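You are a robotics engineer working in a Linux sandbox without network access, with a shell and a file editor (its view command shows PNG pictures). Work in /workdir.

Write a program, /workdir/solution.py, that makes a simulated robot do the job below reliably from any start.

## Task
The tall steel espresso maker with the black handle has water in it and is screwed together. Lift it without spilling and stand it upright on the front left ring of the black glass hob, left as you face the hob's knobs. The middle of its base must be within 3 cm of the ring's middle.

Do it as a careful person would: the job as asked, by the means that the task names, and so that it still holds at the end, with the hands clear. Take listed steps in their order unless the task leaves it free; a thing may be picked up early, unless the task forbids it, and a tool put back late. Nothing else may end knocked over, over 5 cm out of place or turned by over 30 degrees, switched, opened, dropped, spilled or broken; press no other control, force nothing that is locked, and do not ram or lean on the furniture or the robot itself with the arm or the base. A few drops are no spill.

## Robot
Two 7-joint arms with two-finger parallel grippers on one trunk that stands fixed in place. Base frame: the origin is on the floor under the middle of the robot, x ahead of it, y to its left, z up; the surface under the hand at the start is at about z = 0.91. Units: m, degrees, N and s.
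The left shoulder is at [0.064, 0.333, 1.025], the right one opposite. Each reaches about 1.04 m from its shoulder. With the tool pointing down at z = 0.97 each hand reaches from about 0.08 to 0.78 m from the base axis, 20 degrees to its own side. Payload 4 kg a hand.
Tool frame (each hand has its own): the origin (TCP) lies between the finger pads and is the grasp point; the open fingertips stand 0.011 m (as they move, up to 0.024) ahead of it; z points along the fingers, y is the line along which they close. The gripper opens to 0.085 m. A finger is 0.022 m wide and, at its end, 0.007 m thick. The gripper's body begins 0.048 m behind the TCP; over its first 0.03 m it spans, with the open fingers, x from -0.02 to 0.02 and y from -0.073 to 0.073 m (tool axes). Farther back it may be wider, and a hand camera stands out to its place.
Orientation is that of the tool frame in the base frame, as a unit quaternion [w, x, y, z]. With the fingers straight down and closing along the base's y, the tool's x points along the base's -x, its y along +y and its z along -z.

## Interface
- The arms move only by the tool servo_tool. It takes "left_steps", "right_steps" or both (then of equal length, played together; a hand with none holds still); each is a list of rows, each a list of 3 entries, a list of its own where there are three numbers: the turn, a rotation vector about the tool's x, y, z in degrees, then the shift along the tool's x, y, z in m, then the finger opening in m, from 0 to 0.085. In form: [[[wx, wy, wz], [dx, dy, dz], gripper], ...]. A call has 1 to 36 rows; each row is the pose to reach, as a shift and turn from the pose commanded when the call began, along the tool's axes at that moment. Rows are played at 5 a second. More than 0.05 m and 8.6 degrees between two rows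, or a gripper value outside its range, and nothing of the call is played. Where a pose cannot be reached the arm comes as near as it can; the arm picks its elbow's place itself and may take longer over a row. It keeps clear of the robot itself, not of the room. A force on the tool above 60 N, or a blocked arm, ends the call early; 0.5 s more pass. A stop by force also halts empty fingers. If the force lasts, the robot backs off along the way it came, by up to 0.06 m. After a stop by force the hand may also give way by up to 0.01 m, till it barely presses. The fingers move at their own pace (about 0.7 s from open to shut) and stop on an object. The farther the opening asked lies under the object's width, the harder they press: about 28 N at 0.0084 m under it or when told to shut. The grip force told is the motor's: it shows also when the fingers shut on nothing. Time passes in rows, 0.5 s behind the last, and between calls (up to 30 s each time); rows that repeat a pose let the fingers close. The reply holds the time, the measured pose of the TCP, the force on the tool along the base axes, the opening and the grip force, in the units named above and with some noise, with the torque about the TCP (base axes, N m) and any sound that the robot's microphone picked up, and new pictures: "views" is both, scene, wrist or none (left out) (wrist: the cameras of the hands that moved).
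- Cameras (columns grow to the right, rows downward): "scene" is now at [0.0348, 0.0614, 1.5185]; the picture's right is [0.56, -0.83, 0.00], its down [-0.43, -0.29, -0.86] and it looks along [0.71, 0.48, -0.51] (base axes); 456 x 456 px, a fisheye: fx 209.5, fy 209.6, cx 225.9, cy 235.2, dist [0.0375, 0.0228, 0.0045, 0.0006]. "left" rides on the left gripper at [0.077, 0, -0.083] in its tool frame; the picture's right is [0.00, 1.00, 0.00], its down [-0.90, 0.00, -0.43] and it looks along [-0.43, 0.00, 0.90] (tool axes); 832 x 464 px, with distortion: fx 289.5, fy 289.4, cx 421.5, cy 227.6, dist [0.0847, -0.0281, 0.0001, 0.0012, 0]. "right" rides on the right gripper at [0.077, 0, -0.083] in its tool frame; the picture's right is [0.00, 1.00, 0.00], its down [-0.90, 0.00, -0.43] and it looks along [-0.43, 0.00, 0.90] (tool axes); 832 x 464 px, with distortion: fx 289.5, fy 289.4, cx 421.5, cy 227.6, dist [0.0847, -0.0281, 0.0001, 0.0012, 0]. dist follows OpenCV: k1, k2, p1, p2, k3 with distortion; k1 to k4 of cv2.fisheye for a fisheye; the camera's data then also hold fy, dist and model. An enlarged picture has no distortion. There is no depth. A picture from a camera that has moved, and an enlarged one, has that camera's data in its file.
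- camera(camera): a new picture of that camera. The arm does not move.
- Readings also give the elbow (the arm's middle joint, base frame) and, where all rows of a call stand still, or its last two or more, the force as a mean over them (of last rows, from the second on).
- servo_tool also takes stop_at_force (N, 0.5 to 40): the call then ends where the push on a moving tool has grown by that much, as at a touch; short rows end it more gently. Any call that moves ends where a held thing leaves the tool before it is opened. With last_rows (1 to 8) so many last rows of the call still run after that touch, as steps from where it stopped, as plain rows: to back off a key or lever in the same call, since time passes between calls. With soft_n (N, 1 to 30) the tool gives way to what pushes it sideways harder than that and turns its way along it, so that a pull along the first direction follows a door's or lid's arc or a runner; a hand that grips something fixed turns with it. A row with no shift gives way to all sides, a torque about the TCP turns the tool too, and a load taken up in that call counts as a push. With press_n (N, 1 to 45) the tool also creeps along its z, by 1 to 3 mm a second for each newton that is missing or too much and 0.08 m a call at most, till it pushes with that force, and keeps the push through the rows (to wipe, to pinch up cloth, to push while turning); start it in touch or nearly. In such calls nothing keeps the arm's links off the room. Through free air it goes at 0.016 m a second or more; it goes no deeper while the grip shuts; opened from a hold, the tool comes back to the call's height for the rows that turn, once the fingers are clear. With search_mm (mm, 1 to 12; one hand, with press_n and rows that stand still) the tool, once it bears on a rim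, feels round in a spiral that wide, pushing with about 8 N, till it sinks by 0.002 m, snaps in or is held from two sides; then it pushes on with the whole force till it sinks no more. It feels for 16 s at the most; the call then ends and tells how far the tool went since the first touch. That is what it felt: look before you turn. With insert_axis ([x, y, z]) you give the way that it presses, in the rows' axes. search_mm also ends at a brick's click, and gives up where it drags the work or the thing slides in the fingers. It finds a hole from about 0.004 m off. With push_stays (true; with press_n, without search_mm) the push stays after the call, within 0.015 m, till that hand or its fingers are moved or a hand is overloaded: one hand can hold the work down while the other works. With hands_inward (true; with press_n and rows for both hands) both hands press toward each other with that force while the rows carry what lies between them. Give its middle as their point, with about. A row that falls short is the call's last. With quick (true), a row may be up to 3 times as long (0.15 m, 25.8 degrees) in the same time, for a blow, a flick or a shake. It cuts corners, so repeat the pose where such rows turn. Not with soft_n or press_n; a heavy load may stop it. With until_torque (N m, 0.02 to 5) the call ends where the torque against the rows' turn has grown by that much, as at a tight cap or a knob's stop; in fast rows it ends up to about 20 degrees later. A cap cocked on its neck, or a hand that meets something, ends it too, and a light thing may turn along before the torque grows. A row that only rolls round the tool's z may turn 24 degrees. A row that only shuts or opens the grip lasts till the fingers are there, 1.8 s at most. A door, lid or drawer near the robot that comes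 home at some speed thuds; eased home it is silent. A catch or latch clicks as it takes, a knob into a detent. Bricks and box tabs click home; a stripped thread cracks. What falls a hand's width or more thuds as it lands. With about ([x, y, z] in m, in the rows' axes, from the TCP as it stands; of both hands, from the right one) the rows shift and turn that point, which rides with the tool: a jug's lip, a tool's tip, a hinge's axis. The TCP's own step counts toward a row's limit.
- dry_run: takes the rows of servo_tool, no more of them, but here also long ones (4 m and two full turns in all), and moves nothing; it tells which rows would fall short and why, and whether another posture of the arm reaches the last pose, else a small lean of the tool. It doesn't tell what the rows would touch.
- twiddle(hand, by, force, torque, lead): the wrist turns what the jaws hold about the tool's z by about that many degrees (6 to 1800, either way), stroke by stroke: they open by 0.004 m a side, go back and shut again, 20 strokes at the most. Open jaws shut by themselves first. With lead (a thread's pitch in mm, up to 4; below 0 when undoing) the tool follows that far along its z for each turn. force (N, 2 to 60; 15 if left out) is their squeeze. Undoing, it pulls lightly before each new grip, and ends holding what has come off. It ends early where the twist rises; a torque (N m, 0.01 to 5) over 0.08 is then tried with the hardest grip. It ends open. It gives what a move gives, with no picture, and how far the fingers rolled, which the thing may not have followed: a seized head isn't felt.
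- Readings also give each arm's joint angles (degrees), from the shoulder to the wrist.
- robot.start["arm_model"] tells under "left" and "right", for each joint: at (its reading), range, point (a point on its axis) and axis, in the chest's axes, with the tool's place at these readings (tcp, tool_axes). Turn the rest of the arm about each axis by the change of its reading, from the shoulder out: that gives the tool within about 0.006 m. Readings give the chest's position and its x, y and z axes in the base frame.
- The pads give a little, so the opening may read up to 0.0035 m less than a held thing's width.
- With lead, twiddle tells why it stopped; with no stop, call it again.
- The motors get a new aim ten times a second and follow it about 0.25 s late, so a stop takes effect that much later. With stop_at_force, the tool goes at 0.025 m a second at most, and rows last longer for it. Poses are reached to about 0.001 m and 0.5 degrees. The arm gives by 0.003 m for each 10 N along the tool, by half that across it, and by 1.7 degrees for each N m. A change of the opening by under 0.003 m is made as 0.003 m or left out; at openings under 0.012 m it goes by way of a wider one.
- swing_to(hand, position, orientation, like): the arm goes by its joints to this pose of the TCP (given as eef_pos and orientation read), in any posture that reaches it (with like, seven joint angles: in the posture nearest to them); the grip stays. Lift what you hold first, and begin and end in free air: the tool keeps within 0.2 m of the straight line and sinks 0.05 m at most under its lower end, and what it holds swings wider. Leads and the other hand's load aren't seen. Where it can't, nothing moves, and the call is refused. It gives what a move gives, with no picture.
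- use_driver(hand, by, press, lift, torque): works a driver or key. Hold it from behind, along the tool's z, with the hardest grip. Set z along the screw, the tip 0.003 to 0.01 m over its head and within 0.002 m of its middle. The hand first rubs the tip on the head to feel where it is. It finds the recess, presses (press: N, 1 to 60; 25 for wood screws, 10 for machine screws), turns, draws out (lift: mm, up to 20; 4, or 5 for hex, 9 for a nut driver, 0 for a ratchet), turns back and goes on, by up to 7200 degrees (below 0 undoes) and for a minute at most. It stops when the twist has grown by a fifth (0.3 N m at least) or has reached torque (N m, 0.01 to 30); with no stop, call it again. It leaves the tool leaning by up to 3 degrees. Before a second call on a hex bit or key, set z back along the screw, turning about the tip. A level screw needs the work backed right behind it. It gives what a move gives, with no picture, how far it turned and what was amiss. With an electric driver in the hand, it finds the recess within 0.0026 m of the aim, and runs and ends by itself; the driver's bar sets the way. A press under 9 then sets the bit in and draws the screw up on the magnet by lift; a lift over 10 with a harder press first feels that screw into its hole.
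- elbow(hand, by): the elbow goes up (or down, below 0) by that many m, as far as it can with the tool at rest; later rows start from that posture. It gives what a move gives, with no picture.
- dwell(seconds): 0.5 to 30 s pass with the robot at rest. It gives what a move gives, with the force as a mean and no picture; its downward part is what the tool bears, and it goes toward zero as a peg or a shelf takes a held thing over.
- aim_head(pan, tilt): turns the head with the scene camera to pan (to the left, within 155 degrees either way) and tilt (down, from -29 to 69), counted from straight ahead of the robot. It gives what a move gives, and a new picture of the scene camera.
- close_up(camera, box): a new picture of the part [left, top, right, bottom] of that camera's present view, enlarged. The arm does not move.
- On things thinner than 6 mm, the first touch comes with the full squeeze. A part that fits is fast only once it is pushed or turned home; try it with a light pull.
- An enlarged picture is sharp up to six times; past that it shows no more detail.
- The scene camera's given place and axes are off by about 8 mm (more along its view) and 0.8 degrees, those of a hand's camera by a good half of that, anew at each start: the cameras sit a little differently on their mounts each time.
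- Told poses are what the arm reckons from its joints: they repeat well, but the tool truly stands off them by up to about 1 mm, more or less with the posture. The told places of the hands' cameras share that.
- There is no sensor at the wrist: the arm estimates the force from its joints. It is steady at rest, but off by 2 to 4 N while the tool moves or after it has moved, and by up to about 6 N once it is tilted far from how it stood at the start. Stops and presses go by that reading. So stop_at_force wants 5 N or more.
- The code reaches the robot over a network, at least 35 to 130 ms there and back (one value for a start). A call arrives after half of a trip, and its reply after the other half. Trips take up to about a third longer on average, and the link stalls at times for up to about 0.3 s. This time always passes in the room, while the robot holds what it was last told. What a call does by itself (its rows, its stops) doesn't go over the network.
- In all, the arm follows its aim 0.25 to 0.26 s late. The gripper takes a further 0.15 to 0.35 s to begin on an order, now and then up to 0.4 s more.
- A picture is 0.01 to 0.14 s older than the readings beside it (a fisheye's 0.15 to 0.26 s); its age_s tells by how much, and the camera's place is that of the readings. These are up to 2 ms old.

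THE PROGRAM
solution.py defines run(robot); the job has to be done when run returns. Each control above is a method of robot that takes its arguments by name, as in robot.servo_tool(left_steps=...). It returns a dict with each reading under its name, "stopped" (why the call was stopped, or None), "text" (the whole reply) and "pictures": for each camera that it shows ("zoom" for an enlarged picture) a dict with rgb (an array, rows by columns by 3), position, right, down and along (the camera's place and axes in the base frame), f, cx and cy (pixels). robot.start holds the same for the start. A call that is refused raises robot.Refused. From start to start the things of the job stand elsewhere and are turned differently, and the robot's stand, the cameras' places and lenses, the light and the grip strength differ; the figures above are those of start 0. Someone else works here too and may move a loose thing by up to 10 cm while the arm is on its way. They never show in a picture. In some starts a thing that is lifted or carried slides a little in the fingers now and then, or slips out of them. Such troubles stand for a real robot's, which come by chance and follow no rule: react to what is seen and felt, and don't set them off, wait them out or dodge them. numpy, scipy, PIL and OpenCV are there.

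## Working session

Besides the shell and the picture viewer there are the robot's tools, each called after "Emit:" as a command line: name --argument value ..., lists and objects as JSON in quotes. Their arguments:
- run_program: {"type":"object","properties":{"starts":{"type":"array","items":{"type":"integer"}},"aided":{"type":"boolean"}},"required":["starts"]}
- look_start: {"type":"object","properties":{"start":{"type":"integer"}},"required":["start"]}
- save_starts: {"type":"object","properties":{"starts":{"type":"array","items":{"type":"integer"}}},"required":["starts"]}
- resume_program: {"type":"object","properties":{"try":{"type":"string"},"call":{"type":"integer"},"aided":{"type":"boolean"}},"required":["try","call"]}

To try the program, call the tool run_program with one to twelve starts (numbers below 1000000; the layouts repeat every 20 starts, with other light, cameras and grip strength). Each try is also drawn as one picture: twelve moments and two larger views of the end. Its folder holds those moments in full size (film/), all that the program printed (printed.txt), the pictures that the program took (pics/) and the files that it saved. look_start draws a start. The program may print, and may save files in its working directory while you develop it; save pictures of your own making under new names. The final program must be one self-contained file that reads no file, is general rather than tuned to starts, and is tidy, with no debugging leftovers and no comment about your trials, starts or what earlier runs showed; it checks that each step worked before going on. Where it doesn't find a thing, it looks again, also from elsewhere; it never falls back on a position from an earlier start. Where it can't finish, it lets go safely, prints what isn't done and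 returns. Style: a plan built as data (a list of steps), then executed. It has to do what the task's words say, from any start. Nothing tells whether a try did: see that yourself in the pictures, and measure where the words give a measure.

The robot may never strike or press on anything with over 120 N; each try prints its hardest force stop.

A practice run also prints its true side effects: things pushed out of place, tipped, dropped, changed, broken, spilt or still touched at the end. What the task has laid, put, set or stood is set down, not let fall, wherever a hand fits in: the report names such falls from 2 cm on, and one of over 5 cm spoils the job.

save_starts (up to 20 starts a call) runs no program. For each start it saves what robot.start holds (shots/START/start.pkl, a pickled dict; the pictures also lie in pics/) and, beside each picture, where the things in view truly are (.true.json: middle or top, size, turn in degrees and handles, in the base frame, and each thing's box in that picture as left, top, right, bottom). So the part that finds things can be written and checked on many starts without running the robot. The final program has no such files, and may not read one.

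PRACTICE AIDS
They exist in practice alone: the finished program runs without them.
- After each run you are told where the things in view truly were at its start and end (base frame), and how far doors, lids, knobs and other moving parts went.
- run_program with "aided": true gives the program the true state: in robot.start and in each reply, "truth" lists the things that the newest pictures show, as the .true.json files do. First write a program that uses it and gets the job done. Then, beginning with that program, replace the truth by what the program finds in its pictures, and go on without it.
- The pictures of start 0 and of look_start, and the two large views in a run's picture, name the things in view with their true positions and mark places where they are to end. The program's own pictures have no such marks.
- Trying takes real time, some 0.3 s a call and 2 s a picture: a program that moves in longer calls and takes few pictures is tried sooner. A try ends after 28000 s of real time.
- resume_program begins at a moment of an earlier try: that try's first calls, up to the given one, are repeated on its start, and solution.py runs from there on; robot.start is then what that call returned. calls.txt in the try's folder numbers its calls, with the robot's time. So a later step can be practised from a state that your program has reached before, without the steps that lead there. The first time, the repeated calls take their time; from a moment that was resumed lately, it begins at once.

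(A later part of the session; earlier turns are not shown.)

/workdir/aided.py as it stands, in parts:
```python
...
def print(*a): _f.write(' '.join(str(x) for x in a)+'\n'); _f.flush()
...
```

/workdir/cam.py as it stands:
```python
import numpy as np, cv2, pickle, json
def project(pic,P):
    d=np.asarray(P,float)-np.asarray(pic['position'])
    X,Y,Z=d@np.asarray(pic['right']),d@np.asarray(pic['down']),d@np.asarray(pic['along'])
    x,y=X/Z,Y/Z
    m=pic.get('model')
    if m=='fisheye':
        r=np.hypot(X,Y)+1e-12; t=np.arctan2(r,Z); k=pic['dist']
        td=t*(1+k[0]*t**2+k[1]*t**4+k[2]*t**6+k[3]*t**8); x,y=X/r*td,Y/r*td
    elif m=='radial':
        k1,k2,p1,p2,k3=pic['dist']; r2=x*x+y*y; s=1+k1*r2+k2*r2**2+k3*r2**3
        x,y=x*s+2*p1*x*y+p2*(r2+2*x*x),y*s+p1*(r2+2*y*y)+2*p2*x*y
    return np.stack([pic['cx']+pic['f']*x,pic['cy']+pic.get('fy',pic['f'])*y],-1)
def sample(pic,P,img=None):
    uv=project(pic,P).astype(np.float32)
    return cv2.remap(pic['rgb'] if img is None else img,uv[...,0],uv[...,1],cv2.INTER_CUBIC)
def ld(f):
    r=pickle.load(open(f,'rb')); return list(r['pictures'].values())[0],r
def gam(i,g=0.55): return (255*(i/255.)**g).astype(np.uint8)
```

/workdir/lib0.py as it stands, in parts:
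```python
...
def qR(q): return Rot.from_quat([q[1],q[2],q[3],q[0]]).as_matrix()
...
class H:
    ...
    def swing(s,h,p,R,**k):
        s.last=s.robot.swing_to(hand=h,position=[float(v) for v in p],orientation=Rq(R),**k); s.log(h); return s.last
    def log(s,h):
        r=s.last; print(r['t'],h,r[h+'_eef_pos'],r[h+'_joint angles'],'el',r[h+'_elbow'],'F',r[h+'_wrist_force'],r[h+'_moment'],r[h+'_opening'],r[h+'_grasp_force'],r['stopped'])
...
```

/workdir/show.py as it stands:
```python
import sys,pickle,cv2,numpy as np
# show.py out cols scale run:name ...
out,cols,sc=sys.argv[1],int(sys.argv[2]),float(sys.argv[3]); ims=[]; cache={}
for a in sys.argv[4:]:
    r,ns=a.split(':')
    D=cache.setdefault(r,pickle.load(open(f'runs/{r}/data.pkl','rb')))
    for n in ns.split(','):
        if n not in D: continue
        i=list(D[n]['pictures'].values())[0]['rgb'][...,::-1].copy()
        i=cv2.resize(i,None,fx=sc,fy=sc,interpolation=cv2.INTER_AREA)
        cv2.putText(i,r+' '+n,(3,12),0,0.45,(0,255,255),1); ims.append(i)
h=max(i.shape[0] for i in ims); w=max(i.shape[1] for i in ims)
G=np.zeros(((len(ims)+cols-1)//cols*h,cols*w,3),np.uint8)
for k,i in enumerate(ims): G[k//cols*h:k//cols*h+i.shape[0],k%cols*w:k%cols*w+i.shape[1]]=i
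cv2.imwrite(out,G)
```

Emit:
run_program --starts '[20,32,28,23,27,29]' --aided true

```text
start 20: the program ran to its end; ended at 67 s after 33 calls; force stops 0; side effects: none; picture: runs/006_start20/film.png
truly, at the start (base frame, m): espresso maker boiler middle [0.911, 0.026, 0.946], turned -94.0 degrees; front left ring top [0.745, 0.155, 0.912], turned -90.0 degrees; oven temperature dial middle [0.325, -0.22, 0.802], turned to 0.0 degrees (shut 0.0, open 260.0); espresso cup middle [0.645, 0.43, 0.938], turned 150.0 degrees; oven mode dial middle [0.325, 0.12, 0.802], turned to 0.0 degrees (shut 0.0, open 270.0)
truly, at the end (base frame, m): espresso maker boiler middle [0.746, 0.155, 0.946], turned -95.0 degrees; espresso cup middle [0.645, 0.43, 0.938], turned 150.0 degrees; espresso cup middle [0.75, 0.42, 0.938], turned 110.0 degrees; trivet middle [0.7, -0.54, 0.919], turned -90.0 degrees; teaspoon middle [0.73, 0.525, 0.917], turned 5.0 degrees; saucer middle [0.68, 0.61, 0.918], turned -90.0 degrees; espresso maker lid middle [0.746, 0.147, 1.08], turned to -0.0 degrees (shut 0.0, open 108.0); espresso maker top middle [0.745, 0.146, 1.024], turned -95.0 degrees; sugar bowl lid middle [0.885, 0.495, 0.986], turned -90.0 degrees; spoon middle [0.71, -0.68, 0.919], turned -5.0 degrees; sugar bowl middle [0.885, 0.495, 0.942], turned -90.0 degrees; mug middle [0.86, 0.64, 0.957], turned -140.0 degrees; top cutlery unit drawer middle [0.54, 0.552, 0.78], slid to 0.0 (shut 0.0, open 0.475); saucer middle [0.7, 0.75, 0.918], turned -90.0 degrees; sponge middle [0.66, -0.78, 0.926]
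truly, parts that move: oven temperature dial turns from 0 (shut) to 260 (open) degrees: 0 at the start, 0 to 0 on the way, 0 at the end; oven mode dial turns from 0 (shut) to 270 (open) degrees: 0 at the start, 0 to 0 on the way, 0 at the end; top cutlery unit drawer slides from 0 (shut) to 475 (open) mm: 0 at the start, 0 to 0 on the way, 0 at the end; espresso maker lid turns from 0 (shut) to 108 (open) degrees: -0 at the start, -0 to -0 on the way, -0 at the end; swing-top jar lid turns from 0 (shut) to 192 (open) degrees: 192 at the start, 192 to 192 on the way, 192 at the end; swing-top jar clasp turns from 0 (shut) to 75 (open) degrees: 33 at the start, 33 to 33 on the way, 33 at the end; rear left ring knob turns from 0 (shut) to 285 (open) degrees: 0 at the start, 0 to 0 on the way, 0 at the end; timer dial turns from 0 (shut) to 300 (open) degrees: 0 at the start, 0 to 0 on the way, 0 at the end

start 32: the program ran to its end; ended at 73 s after 34 calls; force stops 0; side effects: none; picture: runs/006_start32/film.png
truly, at the start (base frame, m): espresso maker boiler middle [0.911, -0.07, 0.946], turned -94.0 degrees; front left ring top [0.745, 0.105, 0.912], turned -90.0 degrees; oven temperature dial middle [0.325, -0.27, 0.802], turned to 0.0 degrees (shut 0.0, open 260.0); oven mode dial middle [0.325, 0.07, 0.802], turned to 0.0 degrees (shut 0.0, open 270.0)
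truly, at the end (base frame, m): espresso maker boiler middle [0.747, 0.104, 0.946], turned -95.0 degrees; front left ring top [0.745, 0.105, 0.912], turned -90.0 degrees; espresso cup middle [0.645, 0.38, 0.938], turned 150.0 degrees; espresso cup middle [0.75, 0.37, 0.938], turned 110.0 degrees; saucer middle [0.68, 0.56, 0.918], turned -90.0 degrees; teaspoon middle [0.73, 0.475, 0.917], turned 5.0 degrees; trivet middle [0.7, -0.59, 0.919], turned -90.0 degrees; sugar bowl lid middle [0.885, 0.445, 0.986], turned -90.0 degrees; espresso maker lid middle [0.746, 0.097, 1.08], turned to -0.0 degrees (shut 0.0, open 108.0); sugar bowl middle [0.885, 0.445, 0.942], turned -90.0 degrees; saucer middle [0.7, 0.7, 0.918], turned -90.0 degrees; mug middle [0.86, 0.59, 0.957], turned -140.0 degrees; espresso maker top middle [0.746, 0.096, 1.024], turned -95.0 degrees; top cutlery unit drawer middle [0.54, 0.502, 0.78], slid to 0.0 (shut 0.0, open 0.475); spoon middle [0.71, -0.73, 0.919], turned -5.0 degrees
truly, parts that move: oven temperature dial turns from 0 (shut) to 260 (open) degrees: 0 at the start, 0 to 0 on the way, 0 at the end; oven mode dial turns from 0 (shut) to 270 (open) degrees: 0 at the start, 0 to 0 on the way, 0 at the end; top cutlery unit drawer slides from 0 (shut) to 475 (open) mm: 0 at the start, 0 to 0 on the way, 0 at the end; espresso maker lid turns from 0 (shut) to 108 (open) degrees: -0 at the start, -0 to -0 on the way, -0 at the end; swing-top jar lid turns from 0 (shut) to 192 (open) degrees: 192 at the start, 192 to 192 on the way, 192 at the end; swing-top jar clasp turns from 0 (shut) to 75 (open) degrees: 33 at the start, 33 to 33 on the way, 33 at the end; timer dial turns from 0 (shut) to 300 (open) degrees: 0 at the start, 0 to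 0 on the way, 0 at the end; timer start key slides from 0 (shut) to 2 (open) mm: -0 at the start, -0 to -0 on the way, -0 at the end

start 28: the program ran to its end; ended at 76 s after 35 calls; force stops 0; side effects: none; picture: runs/006_start28/film.png
truly, at the start (base frame, m): espresso maker boiler middle [0.911, -0.113, 0.946], turned -94.0 degrees; front left ring top [0.745, 0.205, 0.912], turned -90.0 degrees; oven temperature dial middle [0.325, -0.17, 0.802], turned to 0.0 degrees (shut 0.0, open 260.0); oven mode dial middle [0.325, 0.17, 0.802], turned to 0.0 degrees (shut 0.0, open 270.0); espresso cup middle [0.645, 0.48, 0.938], turned 150.0 degrees
truly, at the end (base frame, m): espresso maker boiler middle [0.746, 0.203, 0.946], turned -90.0 degrees; front left ring top [0.745, 0.205, 0.912], turned -90.0 degrees; espresso cup middle [0.645, 0.48, 0.938], turned 150.0 degrees; trivet middle [0.7, -0.49, 0.919], turned -90.0 degrees; espresso cup middle [0.75, 0.47, 0.938], turned 110.0 degrees; espresso maker lid middle [0.746, 0.196, 1.08], turned to -0.0 degrees (shut 0.0, open 108.0); espresso maker top middle [0.746, 0.195, 1.024], turned -90.0 degrees; teaspoon middle [0.73, 0.575, 0.917], turned 5.0 degrees; saucer middle [0.68, 0.66, 0.918], turned -90.0 degrees; spoon middle [0.71, -0.63, 0.919], turned -5.0 degrees; sugar bowl lid middle [0.885, 0.545, 0.986], turned -90.0 degrees; sponge middle [0.66, -0.73, 0.926]; sugar bowl middle [0.885, 0.545, 0.942], turned -90.0 degrees
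truly, parts that move: oven temperature dial turns from 0 (shut) to 260 (open) degrees: 0 at the start, 0 to 0 on the way, 0 at the end; oven mode dial turns from 0 (shut) to 270 (open) degrees: 0 at the start, 0 to 0 on the way, 0 at the end; espresso maker lid turns from 0 (shut) to 108 (open) degrees: -0 at the start, -0 to -0 on the way, -0 at the end; swing-top jar lid turns from 0 (shut) to 192 (open) degrees: 192 at the start, 192 to 192 on the way, 192 at the end; swing-top jar clasp turns from 0 (shut) to 75 (open) degrees: 33 at the start, 33 to 33 on the way, 33 at the end; timer start key slides from 0 (shut) to 2 (open) mm: -0 at the start, -0 to -0 on the way, -0 at the end; rear right ring knob turns from 0 (shut) to 285 (open) degrees: 0 at the start, 0 to 0 on the way, 0 at the end; timer dial turns from 0 (shut) to 300 (open) degrees: 0 at the start, 0 to 0 on the way, 0 at the end

start 23: the program ran to its end; ended at 76 s after 34 calls; force stops 0; side effects: none; picture: runs/006_start23/film.png
truly, at the start (base frame, m): espresso maker boiler middle [0.911, -0.207, 0.946], turned -94.0 degrees; front left ring top [0.745, 0.155, 0.912], turned -90.0 degrees; oven mode dial middle [0.325, 0.12, 0.802], turned to 0.0 degrees (shut 0.0, open 270.0); oven temperature dial middle [0.325, -0.22, 0.802], turned to 0.0 degrees (shut 0.0, open 260.0); espresso cup middle [0.645, 0.43, 0.938], turned 150.0 degrees; espresso cup middle [0.75, 0.42, 0.938], turned 110.0 degrees
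truly, at the end (base frame, m): espresso maker boiler middle [0.746, 0.155, 0.946], turned -85.0 degrees; front left ring top [0.745, 0.155, 0.912], turned -90.0 degrees; espresso cup middle [0.645, 0.43, 0.938], turned 150.0 degrees; espresso cup middle [0.75, 0.42, 0.938], turned 110.0 degrees; trivet middle [0.7, -0.54, 0.919], turned -90.0 degrees; teaspoon middle [0.73, 0.525, 0.917], turned 5.0 degrees; saucer middle [0.68, 0.61, 0.918], turned -90.0 degrees; espresso maker lid middle [0.747, 0.148, 1.08], turned to -0.0 degrees (shut 0.0, open 108.0); sugar bowl lid middle [0.885, 0.495, 0.986], turned -90.0 degrees; espresso maker top middle [0.747, 0.147, 1.024], turned -85.0 degrees; spoon middle [0.71, -0.68, 0.919], turned -5.0 degrees; sugar bowl middle [0.885, 0.495, 0.942], turned -90.0 degrees; mug middle [0.86, 0.64, 0.957], turned -140.0 degrees; top cutlery unit drawer middle [0.54, 0.552, 0.78], slid to 0.0 (shut 0.0, open 0.475); saucer middle [0.7, 0.75, 0.918], turned -90.0 degrees; sponge middle [0.66, -0.78, 0.926]
truly, parts that move: oven mode dial turns from 0 (shut) to 270 (open) degrees: 0 at the start, 0 to 0 on the way, 0 at the end; oven temperature dial turns from 0 (shut) to 260 (open) degrees: 0 at the start, 0 to 0 on the way, 0 at the end; top cutlery unit drawer slides from 0 (shut) to 475 (open) mm: 0 at the start, 0 to 0 on the way, 0 at the end; espresso maker lid turns from 0 (shut) to 108 (open) degrees: -0 at the start, -0 to -0 on the way, -0 at the end; swing-top jar lid turns from 0 (shut) to 192 (open) degrees: 192 at the start, 192 to 192 on the way, 192 at the end; swing-top jar clasp turns from 0 (shut) to 75 (open) degrees: 33 at the start, 33 to 33 on the way, 33 at the end; timer start key slides from 0 (shut)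 to 2 (open) mm: -0 at the start, -0 to -0 on the way, -0 at the end; rear right ring knob turns from 0 (shut) to 285 (open) degrees: 0 at the start, 0 to 0 on the way, 0 at the end

start 27: the program ran to its end; ended at 65 s after 34 calls; force stops 0; side effects: none; picture: runs/006_start27/film.png
truly, at the start (base frame, m): espresso maker boiler middle [0.778, -0.171, 0.946], turned -94.0 degrees; front left ring top [0.695, 0.105, 0.912], turned -90.0 degrees; espresso cup middle [0.595, 0.38, 0.938], turned 150.0 degrees; oven mode dial middle [0.275, 0.07, 0.802], turned to 0.0 degrees (shut 0.0, open 270.0); espresso cup middle [0.7, 0.37, 0.938], turned 110.0 degrees; oven temperature dial middle [0.275, -0.27, 0.802], turned to 0.0 degrees (shut 0.0, open 260.0); swing-top jar lid middle [0.841, 0.104, 1.019], turned to 192.0 degrees (shut 0.0, open 192.0); espresso maker lid middle [0.777, -0.179, 1.08], turned to -0.0 degrees (shut 0.0, open 108.0)
truly, at the end (base frame, m): espresso maker boiler middle [0.696, 0.103, 0.946], turned -95.0 degrees; espresso cup middle [0.595, 0.38, 0.938], turned 150.0 degrees; espresso cup middle [0.7, 0.37, 0.938], turned 110.0 degrees; teaspoon middle [0.68, 0.475, 0.917], turned 5.0 degrees; saucer middle [0.63, 0.56, 0.918], turned -90.0 degrees; trivet middle [0.65, -0.59, 0.919], turned -90.0 degrees; sugar bowl lid middle [0.835, 0.445, 0.986], turned -90.0 degrees; sugar bowl middle [0.835, 0.445, 0.942], turned -90.0 degrees; mug middle [0.81, 0.59, 0.957], turned -140.0 degrees; espresso maker lid middle [0.695, 0.096, 1.08], turned to -0.0 degrees (shut 0.0, open 108.0); saucer middle [0.65, 0.7, 0.918], turned -90.0 degrees; espresso maker top middle [0.695, 0.095, 1.024], turned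 -95.0 degrees; spoon middle [0.66, -0.73, 0.919], turned -5.0 degrees; top cutlery unit drawer middle [0.49, 0.502, 0.78], slid to 0.0 (shut 0.0, open 0.475)
truly, parts that move: oven mode dial turns from 0 (shut) to 270 (open) degrees: 0 at the start, 0 to 0 on the way, 0 at the end; oven temperature dial turns from 0 (shut) to 260 (open) degrees: 0 at the start, 0 to 0 on the way, 0 at the end; swing-top jar lid turns from 0 (shut) to 192 (open) degrees: 192 at the start, 192 to 192 on the way, 192 at the end; espresso maker lid turns from 0 (shut) to 108 (open) degrees: -0 at the start, -0 to -0 on the way, -0 at the end; top cutlery unit drawer slides from 0 (shut) to 475 (open) mm: 0 at the start, 0 to 0 on the way, 0 at the end; swing-top jar clasp turns from 0 (shut) to 75 (open) degrees: 33 at the start, 33 to 33 on the way, 33 at the end; timer dial turns from 0 (shut) to 300 (open) degrees: 0 at the start, 0 to 0 on the way, 0 at the end; timer start key slides from 0 (shut) to 2 (open) mm: -0 at the start, -0 to -0 on the way, -0 at the end

start 29: the program ran to its end; ended at 76 s after 35 calls; force stops 0; side effects: none; picture: runs/006_start29/film.png
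truly, at the start (base frame, m): espresso maker boiler middle [0.861, -0.306, 0.946], turned -94.0 degrees; front left ring top [0.695, 0.155, 0.912], turned -90.0 degrees; oven mode dial middle [0.275, 0.12, 0.802], turned to 0.0 degrees (shut 0.0, open 270.0); oven temperature dial middle [0.275, -0.22, 0.802], turned to 0.0 degrees (shut 0.0, open 260.0); espresso cup middle [0.595, 0.43, 0.938], turned 150.0 degrees; espresso cup middle [0.7, 0.42, 0.938], turned 110.0 degrees; trivet middle [0.65, -0.54, 0.919], turned -90.0 degrees
truly, at the end (base frame, m): espresso maker boiler middle [0.696, 0.155, 0.946], turned -70.0 degrees; front left ring top [0.695, 0.155, 0.912], turned -90.0 degrees; espresso cup middle [0.595, 0.43, 0.938], turned 150.0 degrees; espresso cup middle [0.7, 0.42, 0.938], turned 110.0 degrees; trivet middle [0.65, -0.54, 0.919], turned -90.0 degrees; teaspoon middle [0.68, 0.525, 0.917], turned 5.0 degrees; saucer middle [0.63, 0.61, 0.918], turned -90.0 degrees; espresso maker lid middle [0.698, 0.148, 1.08], turned to -0.0 degrees (shut 0.0, open 108.0); sugar bowl lid middle [0.835, 0.495, 0.986], turned -90.0 degrees; espresso maker top middle [0.699, 0.147, 1.024], turned -70.0 degrees; sugar bowl middle [0.835, 0.495, 0.942], turned -90.0 degrees; spoon middle [0.66, -0.68, 0.919], turned -5.0 degrees; mug middle [0.81, 0.64, 0.957], turned -140.0 degrees; saucer middle [0.65, 0.75, 0.918], turned -90.0 degrees; sponge middle [0.61, -0.78, 0.926]; top cutlery unit drawer middle [0.49, 0.552, 0.78], slid to 0.0 (shut 0.0, open 0.475)
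truly, parts that move: oven mode dial turns from 0 (shut) to 270 (open) degrees: 0 at the start, 0 to 0 on the way, 0 at the end; oven temperature dial turns from 0 (shut) to 260 (open) degrees: 0 at the start, 0 to 0 on the way, 0 at the end; top cutlery unit drawer slides from 0 (shut) to 475 (open) mm: 0 at the start, 0 to 0 on the way, 0 at the end; espresso maker lid turns from 0 (shut) to 108 (open) degrees: -0 at the start, -0 to -0 on the way, -0 at the end; swing-top jar lid turns from 0 (shut) to 192 (open) degrees: 192 at the start, 192 to 192 on the way, 192 at the end; swing-top jar clasp turns from 0 (shut) to 75 (open) degrees: 33 at the start, 33 to 33 on the way, 33 at the end; rear right ring knob turns from 0 (shut) to 285 (open) degrees: 0 at the start, 0 to 0 on the way, 0 at the end; timer start key slides from 0 (shut) to 2 (open) mm: -0 at the start, -0 to -0 on the way, -0 at the end
```

```bash
cd /workdir; grep -h -E "LIFT|MOVED|TROUBLE|stopped|elbow " runs/006*/log.txt | cut -c1-200; cut -c1-150 runs/006_start32/log.txt
```

```text
LIFT 0.03
elbow 0.12737475796441555
58.1 left [0.7419, 0.1562, 1.016] [-2.6, 41.7, -12.4, 114.1, 20.3, -56.1, -0.7] el [0.339, 0.3479, 1.3401] F [-0.1, -1.3, -7.0] [-0.4, -0.39, 0.33] 0.0756 38.7 stopped in row 24 (left hand): the force
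LIFT 0.029
60.2 right [0.7408, 0.156, 1.0169] [62.5, 65.4, 20.3, 53.5, -101.3, -54.8, 63.6] el [0.242, 0.0079, 1.198] F [2.4, 0.7, -1.4] [-0.18, 0.4, -0.55] 0.0747 34.4 stopped in row 24 (right hand): the force 
LIFT 0.031
elbow 0.05808460566611329
55.9 left [0.6921, 0.1069, 1.0164] [14.1, 40.4, 14.9, 116.4, 41.2, -69.1, -23.2] el [0.327, 0.2679, 1.3442] F [1.0, -2.0, -2.9] [0.14, -0.33, 0.33] 0.0744 31.9 stopped in row 24 (left hand): the force
LIFT 0.029
elbow 0.04003062579740635
LIFT 0.029
61.5 right [0.6913, 0.1559, 1.017] [57.2, 61.0, -3.0, 62.0, -82.8, -69.3, 57.6] el [0.2642, -0.0241, 1.2289] F [-0.1, 1.3, -3.7] [-0.09, -0.13, 0.13] 0.0749 36.4 stopped in row 24 (right hand): the fo
LIFT 0.029
elbow 0.05663470190191955
58.2 right [0.7421, 0.105, 1.0162] [56.7, 59.3, 10.2, 66.3, -86.1, -57.2, 53.3] el [0.2631, -0.0302, 1.238] F [1.7, -0.4, -2.5] [0.28, -0.06, -0.19] 0.0752 25.8 stopped in row 24 (right hand): the for
1.2 left [0.336, 0.2185, 1.2002] [21.1, -1.4, -0.6, 79.6, -0.1, 101.7, 158.4] el [0.052, 0.3389, 1.4451] F [0.2, 0.5, -1.7] [-0.1, 0.14, 0.13] 0.0853 
like [-29.   0.  -2. 130.  45. -40. -33.] 0.002
11.7 left [0.5804, 0.4397, 1.2001] [-5.7, -0.8, 21.4, 130.6, 44.5, -39.7, -32.5] el [0.056, 0.3349, 1.446] F [0.3, 1.0, 3.7] [-0.2, 0.5, -0.3] 0.0853 
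12.9 right [0.3526, -0.179, 1.1999] [25.7, 2.9, -1.4, 75.3, 0.0, 101.7, 152.9] el [0.082, -0.3261, 1.4448] F [0.4, 1.8, 0.3] [-0.23, 0.08, 0.02] 0.085
like [-29.  -0.  -1. 130.  45. -40. -33.] 0.002
23.1 right [0.5799, -0.4399, 1.1997] [-1.3, -0.8, 26.1, 130.9, 44.8, -40.2, -32.5] el [0.0559, -0.336, 1.4461] F [1.8, 1.2, 1.8] [0.2, -0.05, -0.2] 0.
   hob ([0.911, -0.07, 0.946], -94.0, 0)
choice right -9.0 40 {'e': array([ 0.32052352, -0.0471362 ,  1.19739075]), 'w': array([ 0.60779637, -0.02197726,  1.07314366]), 'd': np.float64(0.6283
like [ 33.  18.   2. 117.   2. -37.  -2.] 0.0
27.6 right [0.6185, 0.0239, 1.1596] [32.3, 18.4, 0.7, 116.7, 1.8, -37.3, -1.6] el [0.1751, -0.264, 1.424] F [2.9, -0.6, 1.8] [0.09, -0.04, 0.3] 0.0853
   ring ([0.911, -0.07, 0.946], -94.0, 0)
like [ 79.  44.  61.  93. -95. -22.  49.] 0.0
33.4 right [0.7131, -0.0382, 1.1595] [77.8, 42.6, 57.7, 92.9, -92.1, -24.5, 47.9] el [0.1288, -0.0501, 1.331] F [2.3, 0.4, 1.2] [0.07, -0.01, -0.2] 0.
   look0 ([0.911, -0.07, 0.946], -94.0, 0)
35.2 right [0.773, -0.0494, 1.0404] [68.3, 58.0, 54.4, 90.5, -72.6, -23.2, 17.7] el [0.2, 0.0011, 1.244] F [1.3, 1.1, 1.8] [0.09, 0.01, -0.28] 0.0853 
   mid0 ([0.911, -0.07, 0.946], -94.0, 0)
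36.5 right [0.8319, -0.0576, 1.0152] [60.7, 63.7, 53.1, 80.6, -75.3, -20.5, 19.2] el [0.2529, -0.0031, 1.2069] F [2.7, 1.5, 1.5] [0.2, -0.01, -0.36] 0
   near0 ([0.911, -0.07, 0.946], -94.0, 0)
38.9 right [0.9066, -0.0681, 1.0165] [51.2, 68.0, 52.5, 65.2, -90.4, -15.4, 36.1] el [0.3121, -0.0301, 1.178] F [3.3, 1.5, 0.9] [0.17, -0.09, -0.28] 0
   at ([0.911, -0.07, 0.946], -94.0, 0)
41.0 right [0.9065, -0.0694, 1.0161] [51.2, 68.0, 52.6, 65.3, -90.1, -15.3, 35.7] el [0.3121, -0.0301, 1.178] F [2.5, 1.4, 1.5] [0.09, -0.02, -0.16] 0
   grip ([0.911, -0.07, 0.946], -94.0, 0)
43.0 right [0.9079, -0.069, 1.0452] [50.2, 64.9, 50.3, 64.3, -93.2, -16.3, 42.5] el [0.311, -0.04, 1.199] F [2.6, 1.0, -6.8] [0.16, 0.05, -0.3] 0.0752
LIFT 0.029
   lift ([0.913, -0.07, 0.975], -94.0, 1)
45.3 right [0.8302, -0.0926, 1.0466] [58.1, 57.5, 50.9, 85.3, -61.4, -21.6, 11.3] el [0.255, -0.031, 1.247] F [3.6, 0.3, -6.2] [0.33, 0.09, -0.22] 0.0
elbow 0.05663470190191955
47.4 right [0.8305, -0.0936, 1.0463] [40.2, 49.2, 15.8, 84.5, -60.1, -41.7, 31.7] el [0.3081, -0.1279, 1.298] F [2.5, 0.2, -6.6] [0.22, 0.04, -0.24] 0
50.4 right [0.7858, 0.0063, 1.0466] [49.8, 51.8, 13.9, 78.0, -76.0, -48.4, 44.9] el [0.278, -0.0811, 1.284] F [2.4, 1.4, -7.6] [0.17, -0.15, -0.3] 0.0
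52.6 right [0.7408, 0.1062, 1.0459] [56.5, 56.6, 9.6, 65.7, -88.0, -56.9, 57.5] el [0.2581, -0.0399, 1.256] F [1.9, 0.3, -7.3] [0.18, -0.19, -0.2] 0.0
   over ([0.746, 0.105, 0.976], -95.0, 0)
58.2 right [0.7421, 0.105, 1.0162] [56.7, 59.3, 10.2, 66.3, -86.1, -57.2, 53.3] el [0.2631, -0.0302, 1.238] F [1.7, -0.4, -2.5] [0.28, -0.06, -0.19] 0
   set ([0.747, 0.104, 0.946], -95.0, 0)
60.1 right [0.7421, 0.105, 1.0162] [56.7, 59.4, 10.2, 66.3, -86.1, -57.2, 53.4] el [0.2639, -0.03, 1.2382] F [1.7, 0.9, 1.1] [0.09, -0.07, -0.22] 0.08
62.9 right [0.6634, 0.1191, 1.0155] [63.6, 55.6, 9.0, 75.5, -87.0, -63.8, 48.7] el [0.2201, -0.021, 1.261] F [2.6, 0.0, 1.4] [0.23, -0.03, -0.14] 0.08
   back ([0.747, 0.104, 0.946], -95.0, 0)
64.8 right [0.5944, 0.131, 1.1569] [68.5, 42.0, 5.5, 73.8, -94.3, -71.0, 65.9] el [0.168, -0.07, 1.337] F [3.4, 0.5, 0.8] [0.15, -0.01, -0.21] 0.0853 
   check ([0.747, 0.104, 0.946], -95.0, 0)
like [-29.  -0.  -1. 130.  45. -40. -33.] 0.002
72.8 right [0.58, -0.4402, 1.1996] [-19.2, -0.2, 8.4, 130.5, 44.7, -40.6, -33.0] el [0.0578, -0.3352, 1.4461] F [2.5, 0.7, 1.7] [0.22, 0.04, -0.16] 0.
   end ([0.747, 0.104, 0.946], -95.0, 0)
```

```bash
cd /workdir; python3 show.py /tmp/a.png 3 0.75 006_start32:look0,near0,at 006_start20:look0,near0,at 006_start29:look0,mid0,check 006_start23:ring,look0,check
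```

```text
(no output)
```

View /tmp/a.png

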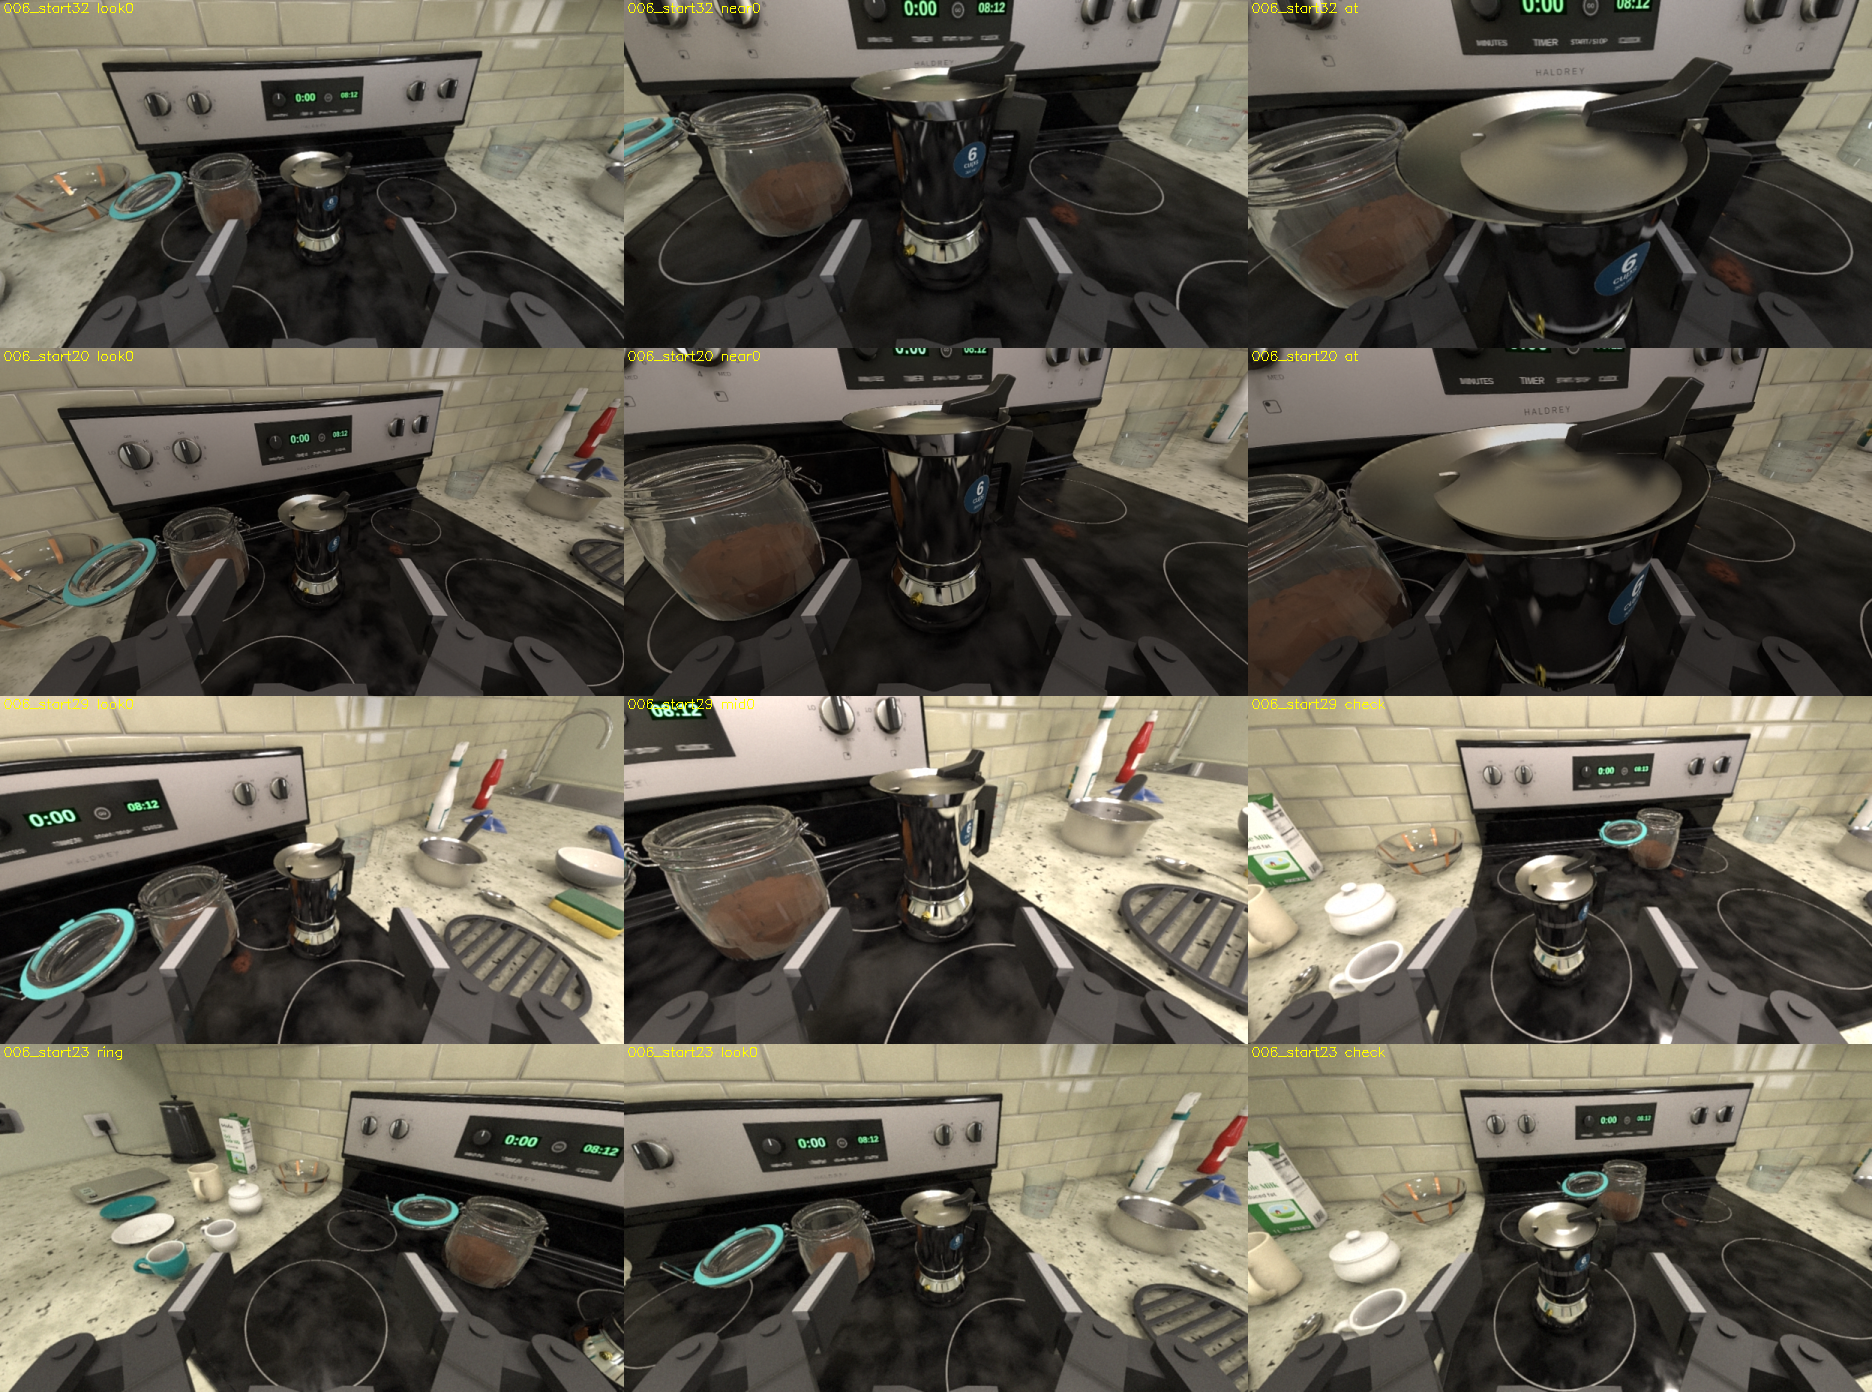

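```bash
cd /workdir; cat > data.py <<'E'
import glob,pickle,numpy as np
from lib0 import qR
def shots(pattern='runs/00[46]*/data.pkl'):
    for f in sorted(glob.glob(pattern)):
        D=pickle.load(open(f,'rb'))
        for n,r in D.items():
            pic=list(r['pictures'].values())[0]; th={t['name']:t for t in r['truth']}
            hand=r.get('hand','scene'); pose=None
            if hand!='scene': pose=(np.array(r['state'][hand+'_eef_pos']),qR(r['state'][hand+'_orientation']))
            yield f.split('/')[1],n,hand,pic,pose,th
E
cat > m2.py <<'E'
from cam import *; from data import *
out=[]
for run,n,hand,pic,pose,th in shots():
    if n!='near0': continue
    p,R=pose
    Y,Zt=np.meshgrid(np.arange(-0.065,0.065,0.00025),np.arange(0.025,-0.04,-0.00025))
    P=p+np.stack([0*Y+0.011,Y,Zt],-1)@R.T
    im=gam(sample(pic,P))[...,::-1].copy()
    for y in (-0.0495,-0.0425,0.0425,0.0495): im[::4,int((y+0.065)/0.00025)]=(0,255,0)
    for z in (0.011,0,-0.0265): im[int((0.025-z)/0.00025),::4]=(0,255,0)
    cv2.putText(im,run+hand,(200,20),0,0.5,(0,255,255)); out.append(im)
    print(run,R.T@(pic['position']-p),R.T@pic['along'],[k for k in pic if k!='rgb'])
while len(out)%3: out.append(out[0]*0)
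cv2.imwrite('/tmp/a.png',np.vstack([np.hstack(out[i:i+3]) for i in range(0,len(out),3)]))
E
python3 m2.py
```

```text
004_start0 [ 0.07686744 -0.00028798 -0.08309557] [-4.30475980e-01 -5.65977809e-04  9.02644709e-01] ['position', 'right', 'down', 'along', 'f', 'cx', 'cy', 'fy', 'dist', 'model', 'age_s']
004_start17 [ 0.07653702  0.00069892 -0.08318903] [-4.30166006e-01 -1.95593551e-04  9.02751881e-01] ['position', 'right', 'down', 'along', 'f', 'cx', 'cy', 'fy', 'dist', 'model', 'age_s']
004_start19 [ 0.07664955  0.00059068 -0.08328834] [-4.30632787e-01 -1.21432338e-04  9.02539754e-01] ['position', 'right', 'down', 'along', 'f', 'cx', 'cy', 'fy', 'dist', 'model', 'age_s']
004_start9 [ 0.07742311 -0.00013768 -0.0833912 ] [-0.43011247 -0.00169898  0.90276929] ['position', 'right', 'down', 'along', 'f', 'cx', 'cy', 'fy', 'dist', 'model', 'age_s']
006_start20 [ 0.07681849  0.00064635 -0.08310507] [-0.43099644  0.00192413  0.9023547 ] ['position', 'right', 'down', 'along', 'f', 'cx', 'cy', 'fy', 'dist', 'model', 'age_s']
006_start23 [ 0.07788011 -0.00022272 -0.08309837] [-4.29567039e-01 -4.71823811e-04  9.03125875e-01] ['position', 'right', 'down', 'along', 'f', 'cx', 'cy', 'fy', 'dist', 'model', 'age_s']
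006_start27 [ 7.68388706e-02  5.46752964e-05 -8.20827325e-02] [-0.42961598  0.00230967  0.90306728] ['position', 'right', 'down', 'along', 'f', 'cx', 'cy', 'fy', 'dist', 'model', 'age_s']
006_start28 [ 0.07745974  0.0003787  -0.08314088] [-0.42813782 -0.00144826  0.90362081] ['position', 'right', 'down', 'along', 'f', 'cx', 'cy', 'fy', 'dist', 'model', 'age_s']
006_start29 [ 7.75400898e-02  4.19927751e-05 -8.36021095e-02] [-0.43077778  0.00134635  0.90248702] ['position', 'right', 'down', 'along', 'f', 'cx', 'cy', 'fy', 'dist', 'model', 'age_s']
006_start32 [ 0.0777889  -0.00028531 -0.08257086] [-0.43012472 -0.00213173  0.90279422] ['position', 'right', 'down', 'along', 'f', 'cx', 'cy', 'fy', 'dist', 'model', 'age_s']
```

View /tmp/a.png

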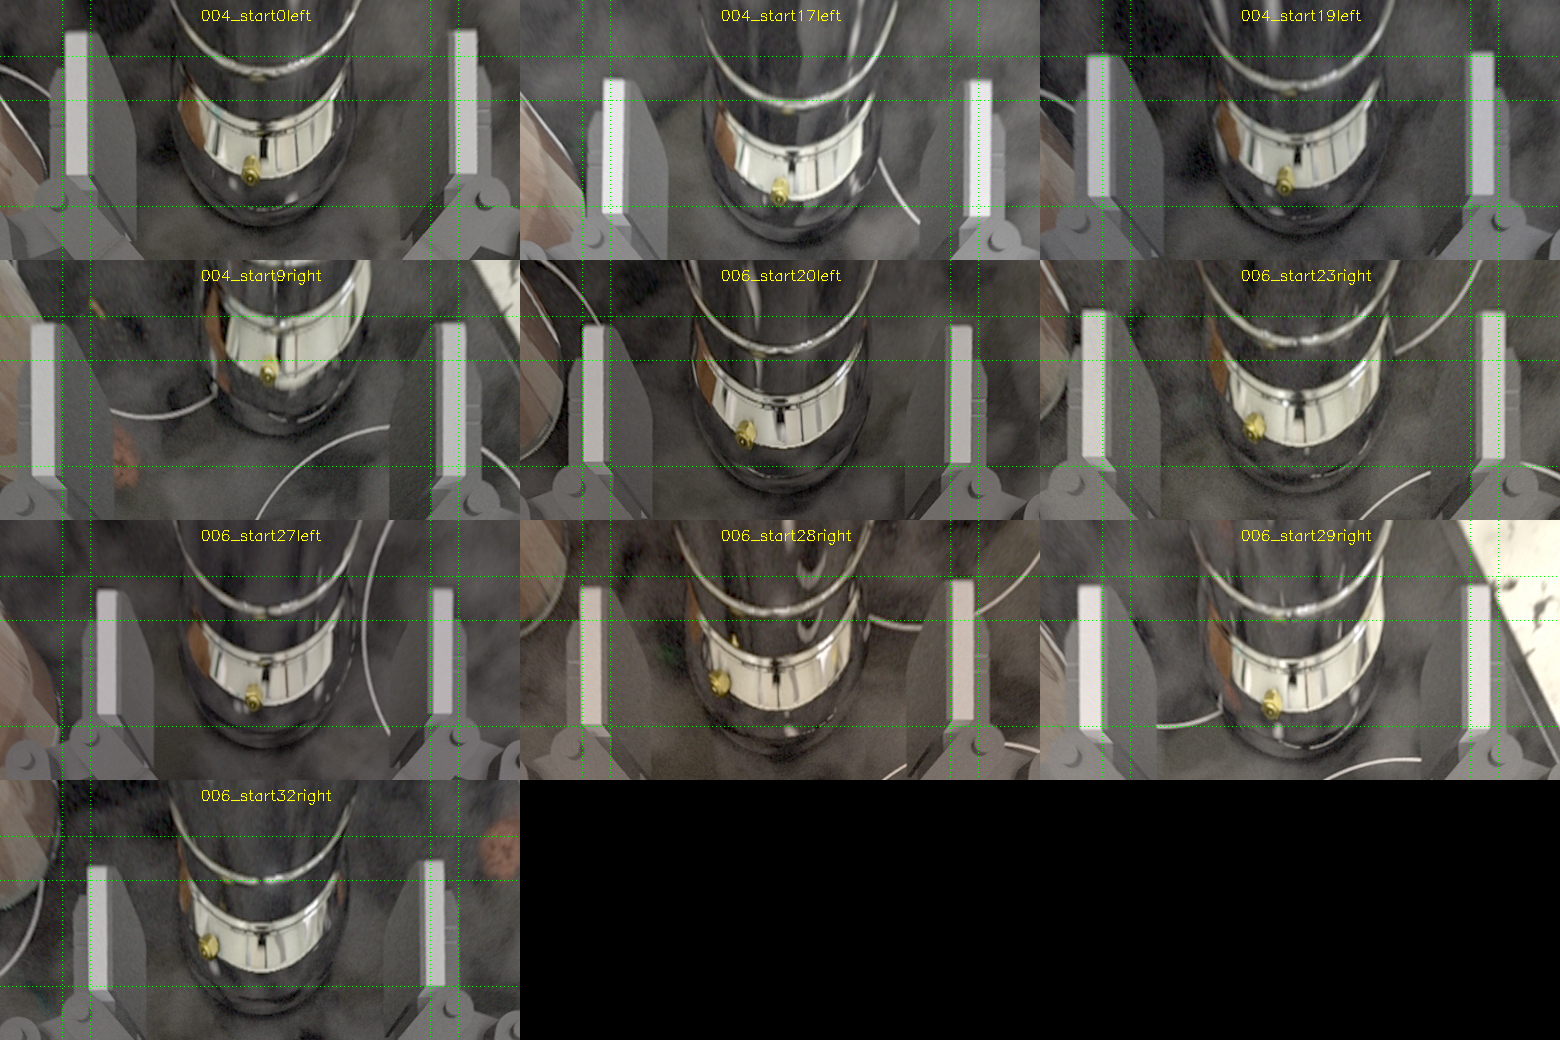

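```bash
cd /workdir; cat > vis.py <<'E'
import numpy as np, cv2
from cam import project
UP=np.array([0,0,1.])
def lum(pic,blur):
    g=pic['rgb'].astype(np.float32).mean(2)
    return np.log(cv2.GaussianBlur(g,(0,0),blur)+12)
def look(pic,img,P):
    uv=project(pic,P).astype(np.float32); sh=uv.shape[:-1]
    from scipy.ndimage import map_coordinates
    return map_coordinates(img,[uv[...,1],uv[...,0]],order=1,cval=np.nan)
def search(score,centre,reach,step,rounds=3):
    best=np.array(centre,float); reach=np.array(reach,float)*np.ones(len(best)); step=np.array(step,float)*np.ones(len(best))
    for _ in range(rounds):
        ax=[b+s*np.arange(-np.ceil(r/s),np.ceil(r/s)+1) for b,r,s in zip(best,reach,step)]
        G=np.stack(np.meshgrid(*ax,indexing='ij'),-1).reshape(-1,len(best))
        S=np.concatenate([score(G[i:i+2000]) for i in range(0,len(G),2000)])
        best=G[np.argmax(S)]; reach,step=step*1.2,step/2.5
    return best,S.max()
PAD=dict(x=0.011,y0=0.0440,y1=0.0495,z0=-0.0245,z1=0.0105)
def pad_points(P=PAD,e=0.0007):
    ins,outs=[],[]
    for s in (1,-1):
        for z in np.linspace(P['z0']+0.003,P['z1']-0.002,6):
            ins+=[(P['x'],s*(P['y0']+e),z),(P['x'],s*(P['y1']-e),z)]; outs+=[(P['x'],s*(P['y0']-e),z),(P['x'],s*(P['y1']+e),z)]
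        for y in np.linspace(P['y0']+0.0015,P['y1']-0.0015,3):
            ins+=[(P['x'],s*y,P['z0']+e),(P['x'],s*y,P['z1']-e)]; outs+=[(P['x'],s*y,P['z0']-e),(P['x'],s*y,P['z1']+e)]
    return np.array(ins),np.array(outs)
def calibrate(pic,pose,P=PAD):
    p,R=pose; img=lum(pic,1.5); ins,outs=pad_points(P)
    def score(G):
        a=look(pic,img,p+(ins-G[:,None])@R.T); b=look(pic,img,p+(outs-G[:,None])@R.T)
        return np.nan_to_num(np.tanh(a-b)).mean(1)
    return search(score,[0,0,0],0.012,0.001)
E
cat > m3.py <<'E'
from vis import *; from data import *; import time
np.set_printoptions(precision=1,suppress=True,linewidth=200)
from scipy.optimize import minimize
L=[x for x in shots() if x[1] in('near0','look0','mid0','ring')]
for run,n,hand,pic,pose,th in L:
    t=time.time(); o,s=calibrate(pic,pose); print(run,n,o*1000,round(s,2),round(time.time()-t,2))
    if n=='near0':
        p,R=pose; img=lum(pic,1.5)
        def f(v):
            P=dict(PAD); P['y0']=0.04675-v[3]/2000; P['y1']=0.04675+v[3]/2000; P['z0']=P['z1']-v[4]/1000
            ins,outs=pad_points(P); g=v[:3]/1000
            return -np.tanh(look(pic,img,p+(ins-g)@R.T)-look(pic,img,p+(outs-g)@R.T)).mean()
        r=minimize(f,np.r_[o*1000,5.5,35],method='Nelder-Mead'); print('      ',r.x,r.fun)
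E
python3 m3.py
```

```text
004_start0 ring [-2.6 -2.4 -3. ] 0.57 0.12
004_start0 look0 [-2.2 -2.6 -3.6] 0.55 0.1
004_start0 mid0 [-2.4 -2.6 -3.6] 0.59 0.11
004_start0 near0 [-2.6 -2.6 -3.2] 0.59 0.11
       [-2.6 -2.5 -3.1  5.7 34.8] -0.5887676477432251
004_start17 ring [ 1.4 -4.   4. ] 0.54 0.1
004_start17 look0 [ 1.2 -4.2  3.8] 0.52 0.1
004_start17 mid0 [ 1.2 -4.2  3.8] 0.56 0.11
004_start17 near0 [ 1.2 -4.2  3.4] 0.56 0.12
       [ 1.2 -4.1  3.3  5.7 34.9] -0.5634980797767639
004_start19 ring [-2.   2.2  1. ] 0.52 0.11
004_start19 look0 [-2.   2.4  0.6] 0.53 0.1
004_start19 mid0 [-1.8  2.8  0.9] 0.57 0.1
004_start19 near0 [-1.8  2.4  1. ] 0.57 0.11
       [-1.7  2.4  0.9  5.8 35.1] -0.5761497616767883
004_start9 ring [-5.6  2.8  9.8] 0.55 0.11
004_start9 look0 [-5.8  2.6 10.1] 0.57 0.1
004_start9 mid0 [-6.   2.6  9.6] 0.58 0.11
004_start9 near0 [-6.   2.8  9.4] 0.57 0.1
       [-6.   2.7  9.2  5.6 35.4] -0.5723569989204407
006_start20 ring [1.4 1.  0. ] 0.53 0.11
006_start20 look0 [ 1.2  0.4 -0.2] 0.55 0.12
006_start20 mid0 [1.4 0.8 0.4] 0.6 0.11
006_start20 near0 [1.2 0.8 0. ] 0.58 0.11
       [ 1.1  0.8  0.   5.6 35.1] -0.5834081768989563
006_start23 ring [-4.   0.8  4.2] 0.51 0.1
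006_start23 look0 [-3.8  1.8  3.4] 0.47 0.1
006_start23 mid0 [-4.2  1.6  3.8] 0.59 0.1
006_start23 near0 [-4.4  1.6  4. ] 0.58 0.1
       [-4.3  1.6  4.   5.7 34.8] -0.5854536890983582
006_start27 ring [ 7.6 -4.2 -7.8] 0.55 0.1
006_start27 look0 [ 7.6 -3.8 -7.6] 0.53 0.1
006_start27 mid0 [ 7.4 -3.6 -7.4] 0.55 0.1
006_start27 near0 [ 7.4 -4.  -7.6] 0.55 0.11
       [ 7.4 -3.9 -7.7  5.7 35.1] -0.5560101270675659
006_start28 ring [0.4 1.  0.6] 0.46 0.1
006_start28 look0 [0.4 0.8 0.8] 0.51 0.12
006_start28 mid0 [0.4 0.2 0.6] 0.54 0.11
006_start28 near0 [0.2 0.8 1. ] 0.54 0.11
       [ 0.3  0.9  1.   5.6 35.1] -0.5386461615562439
006_start29 ring [-3.   3.4  4.6] 0.49 0.1
006_start29 look0 [-2.8  3.6  5.2] 0.45 0.1
006_start29 mid0 [-2.6  3.8  5.4] 0.57 0.1
006_start29 near0 [-2.6  3.8  5.2] 0.56 0.1
       [-2.5  3.9  5.2  5.6 34.9] -0.566636323928833
006_start32 ring [ 7.  -2.  -4.2] 0.44 0.1
006_start32 look0 [ 7.2 -2.2 -3.8] 0.51 0.1
006_start32 mid0 [ 7.4 -1.8 -3.2] 0.54 0.11
006_start32 near0 [ 7.2 -1.6 -3.5] 0.54 0.11
       [ 7.3 -1.6 -3.5  5.7 35.1] -0.5450358390808105
```

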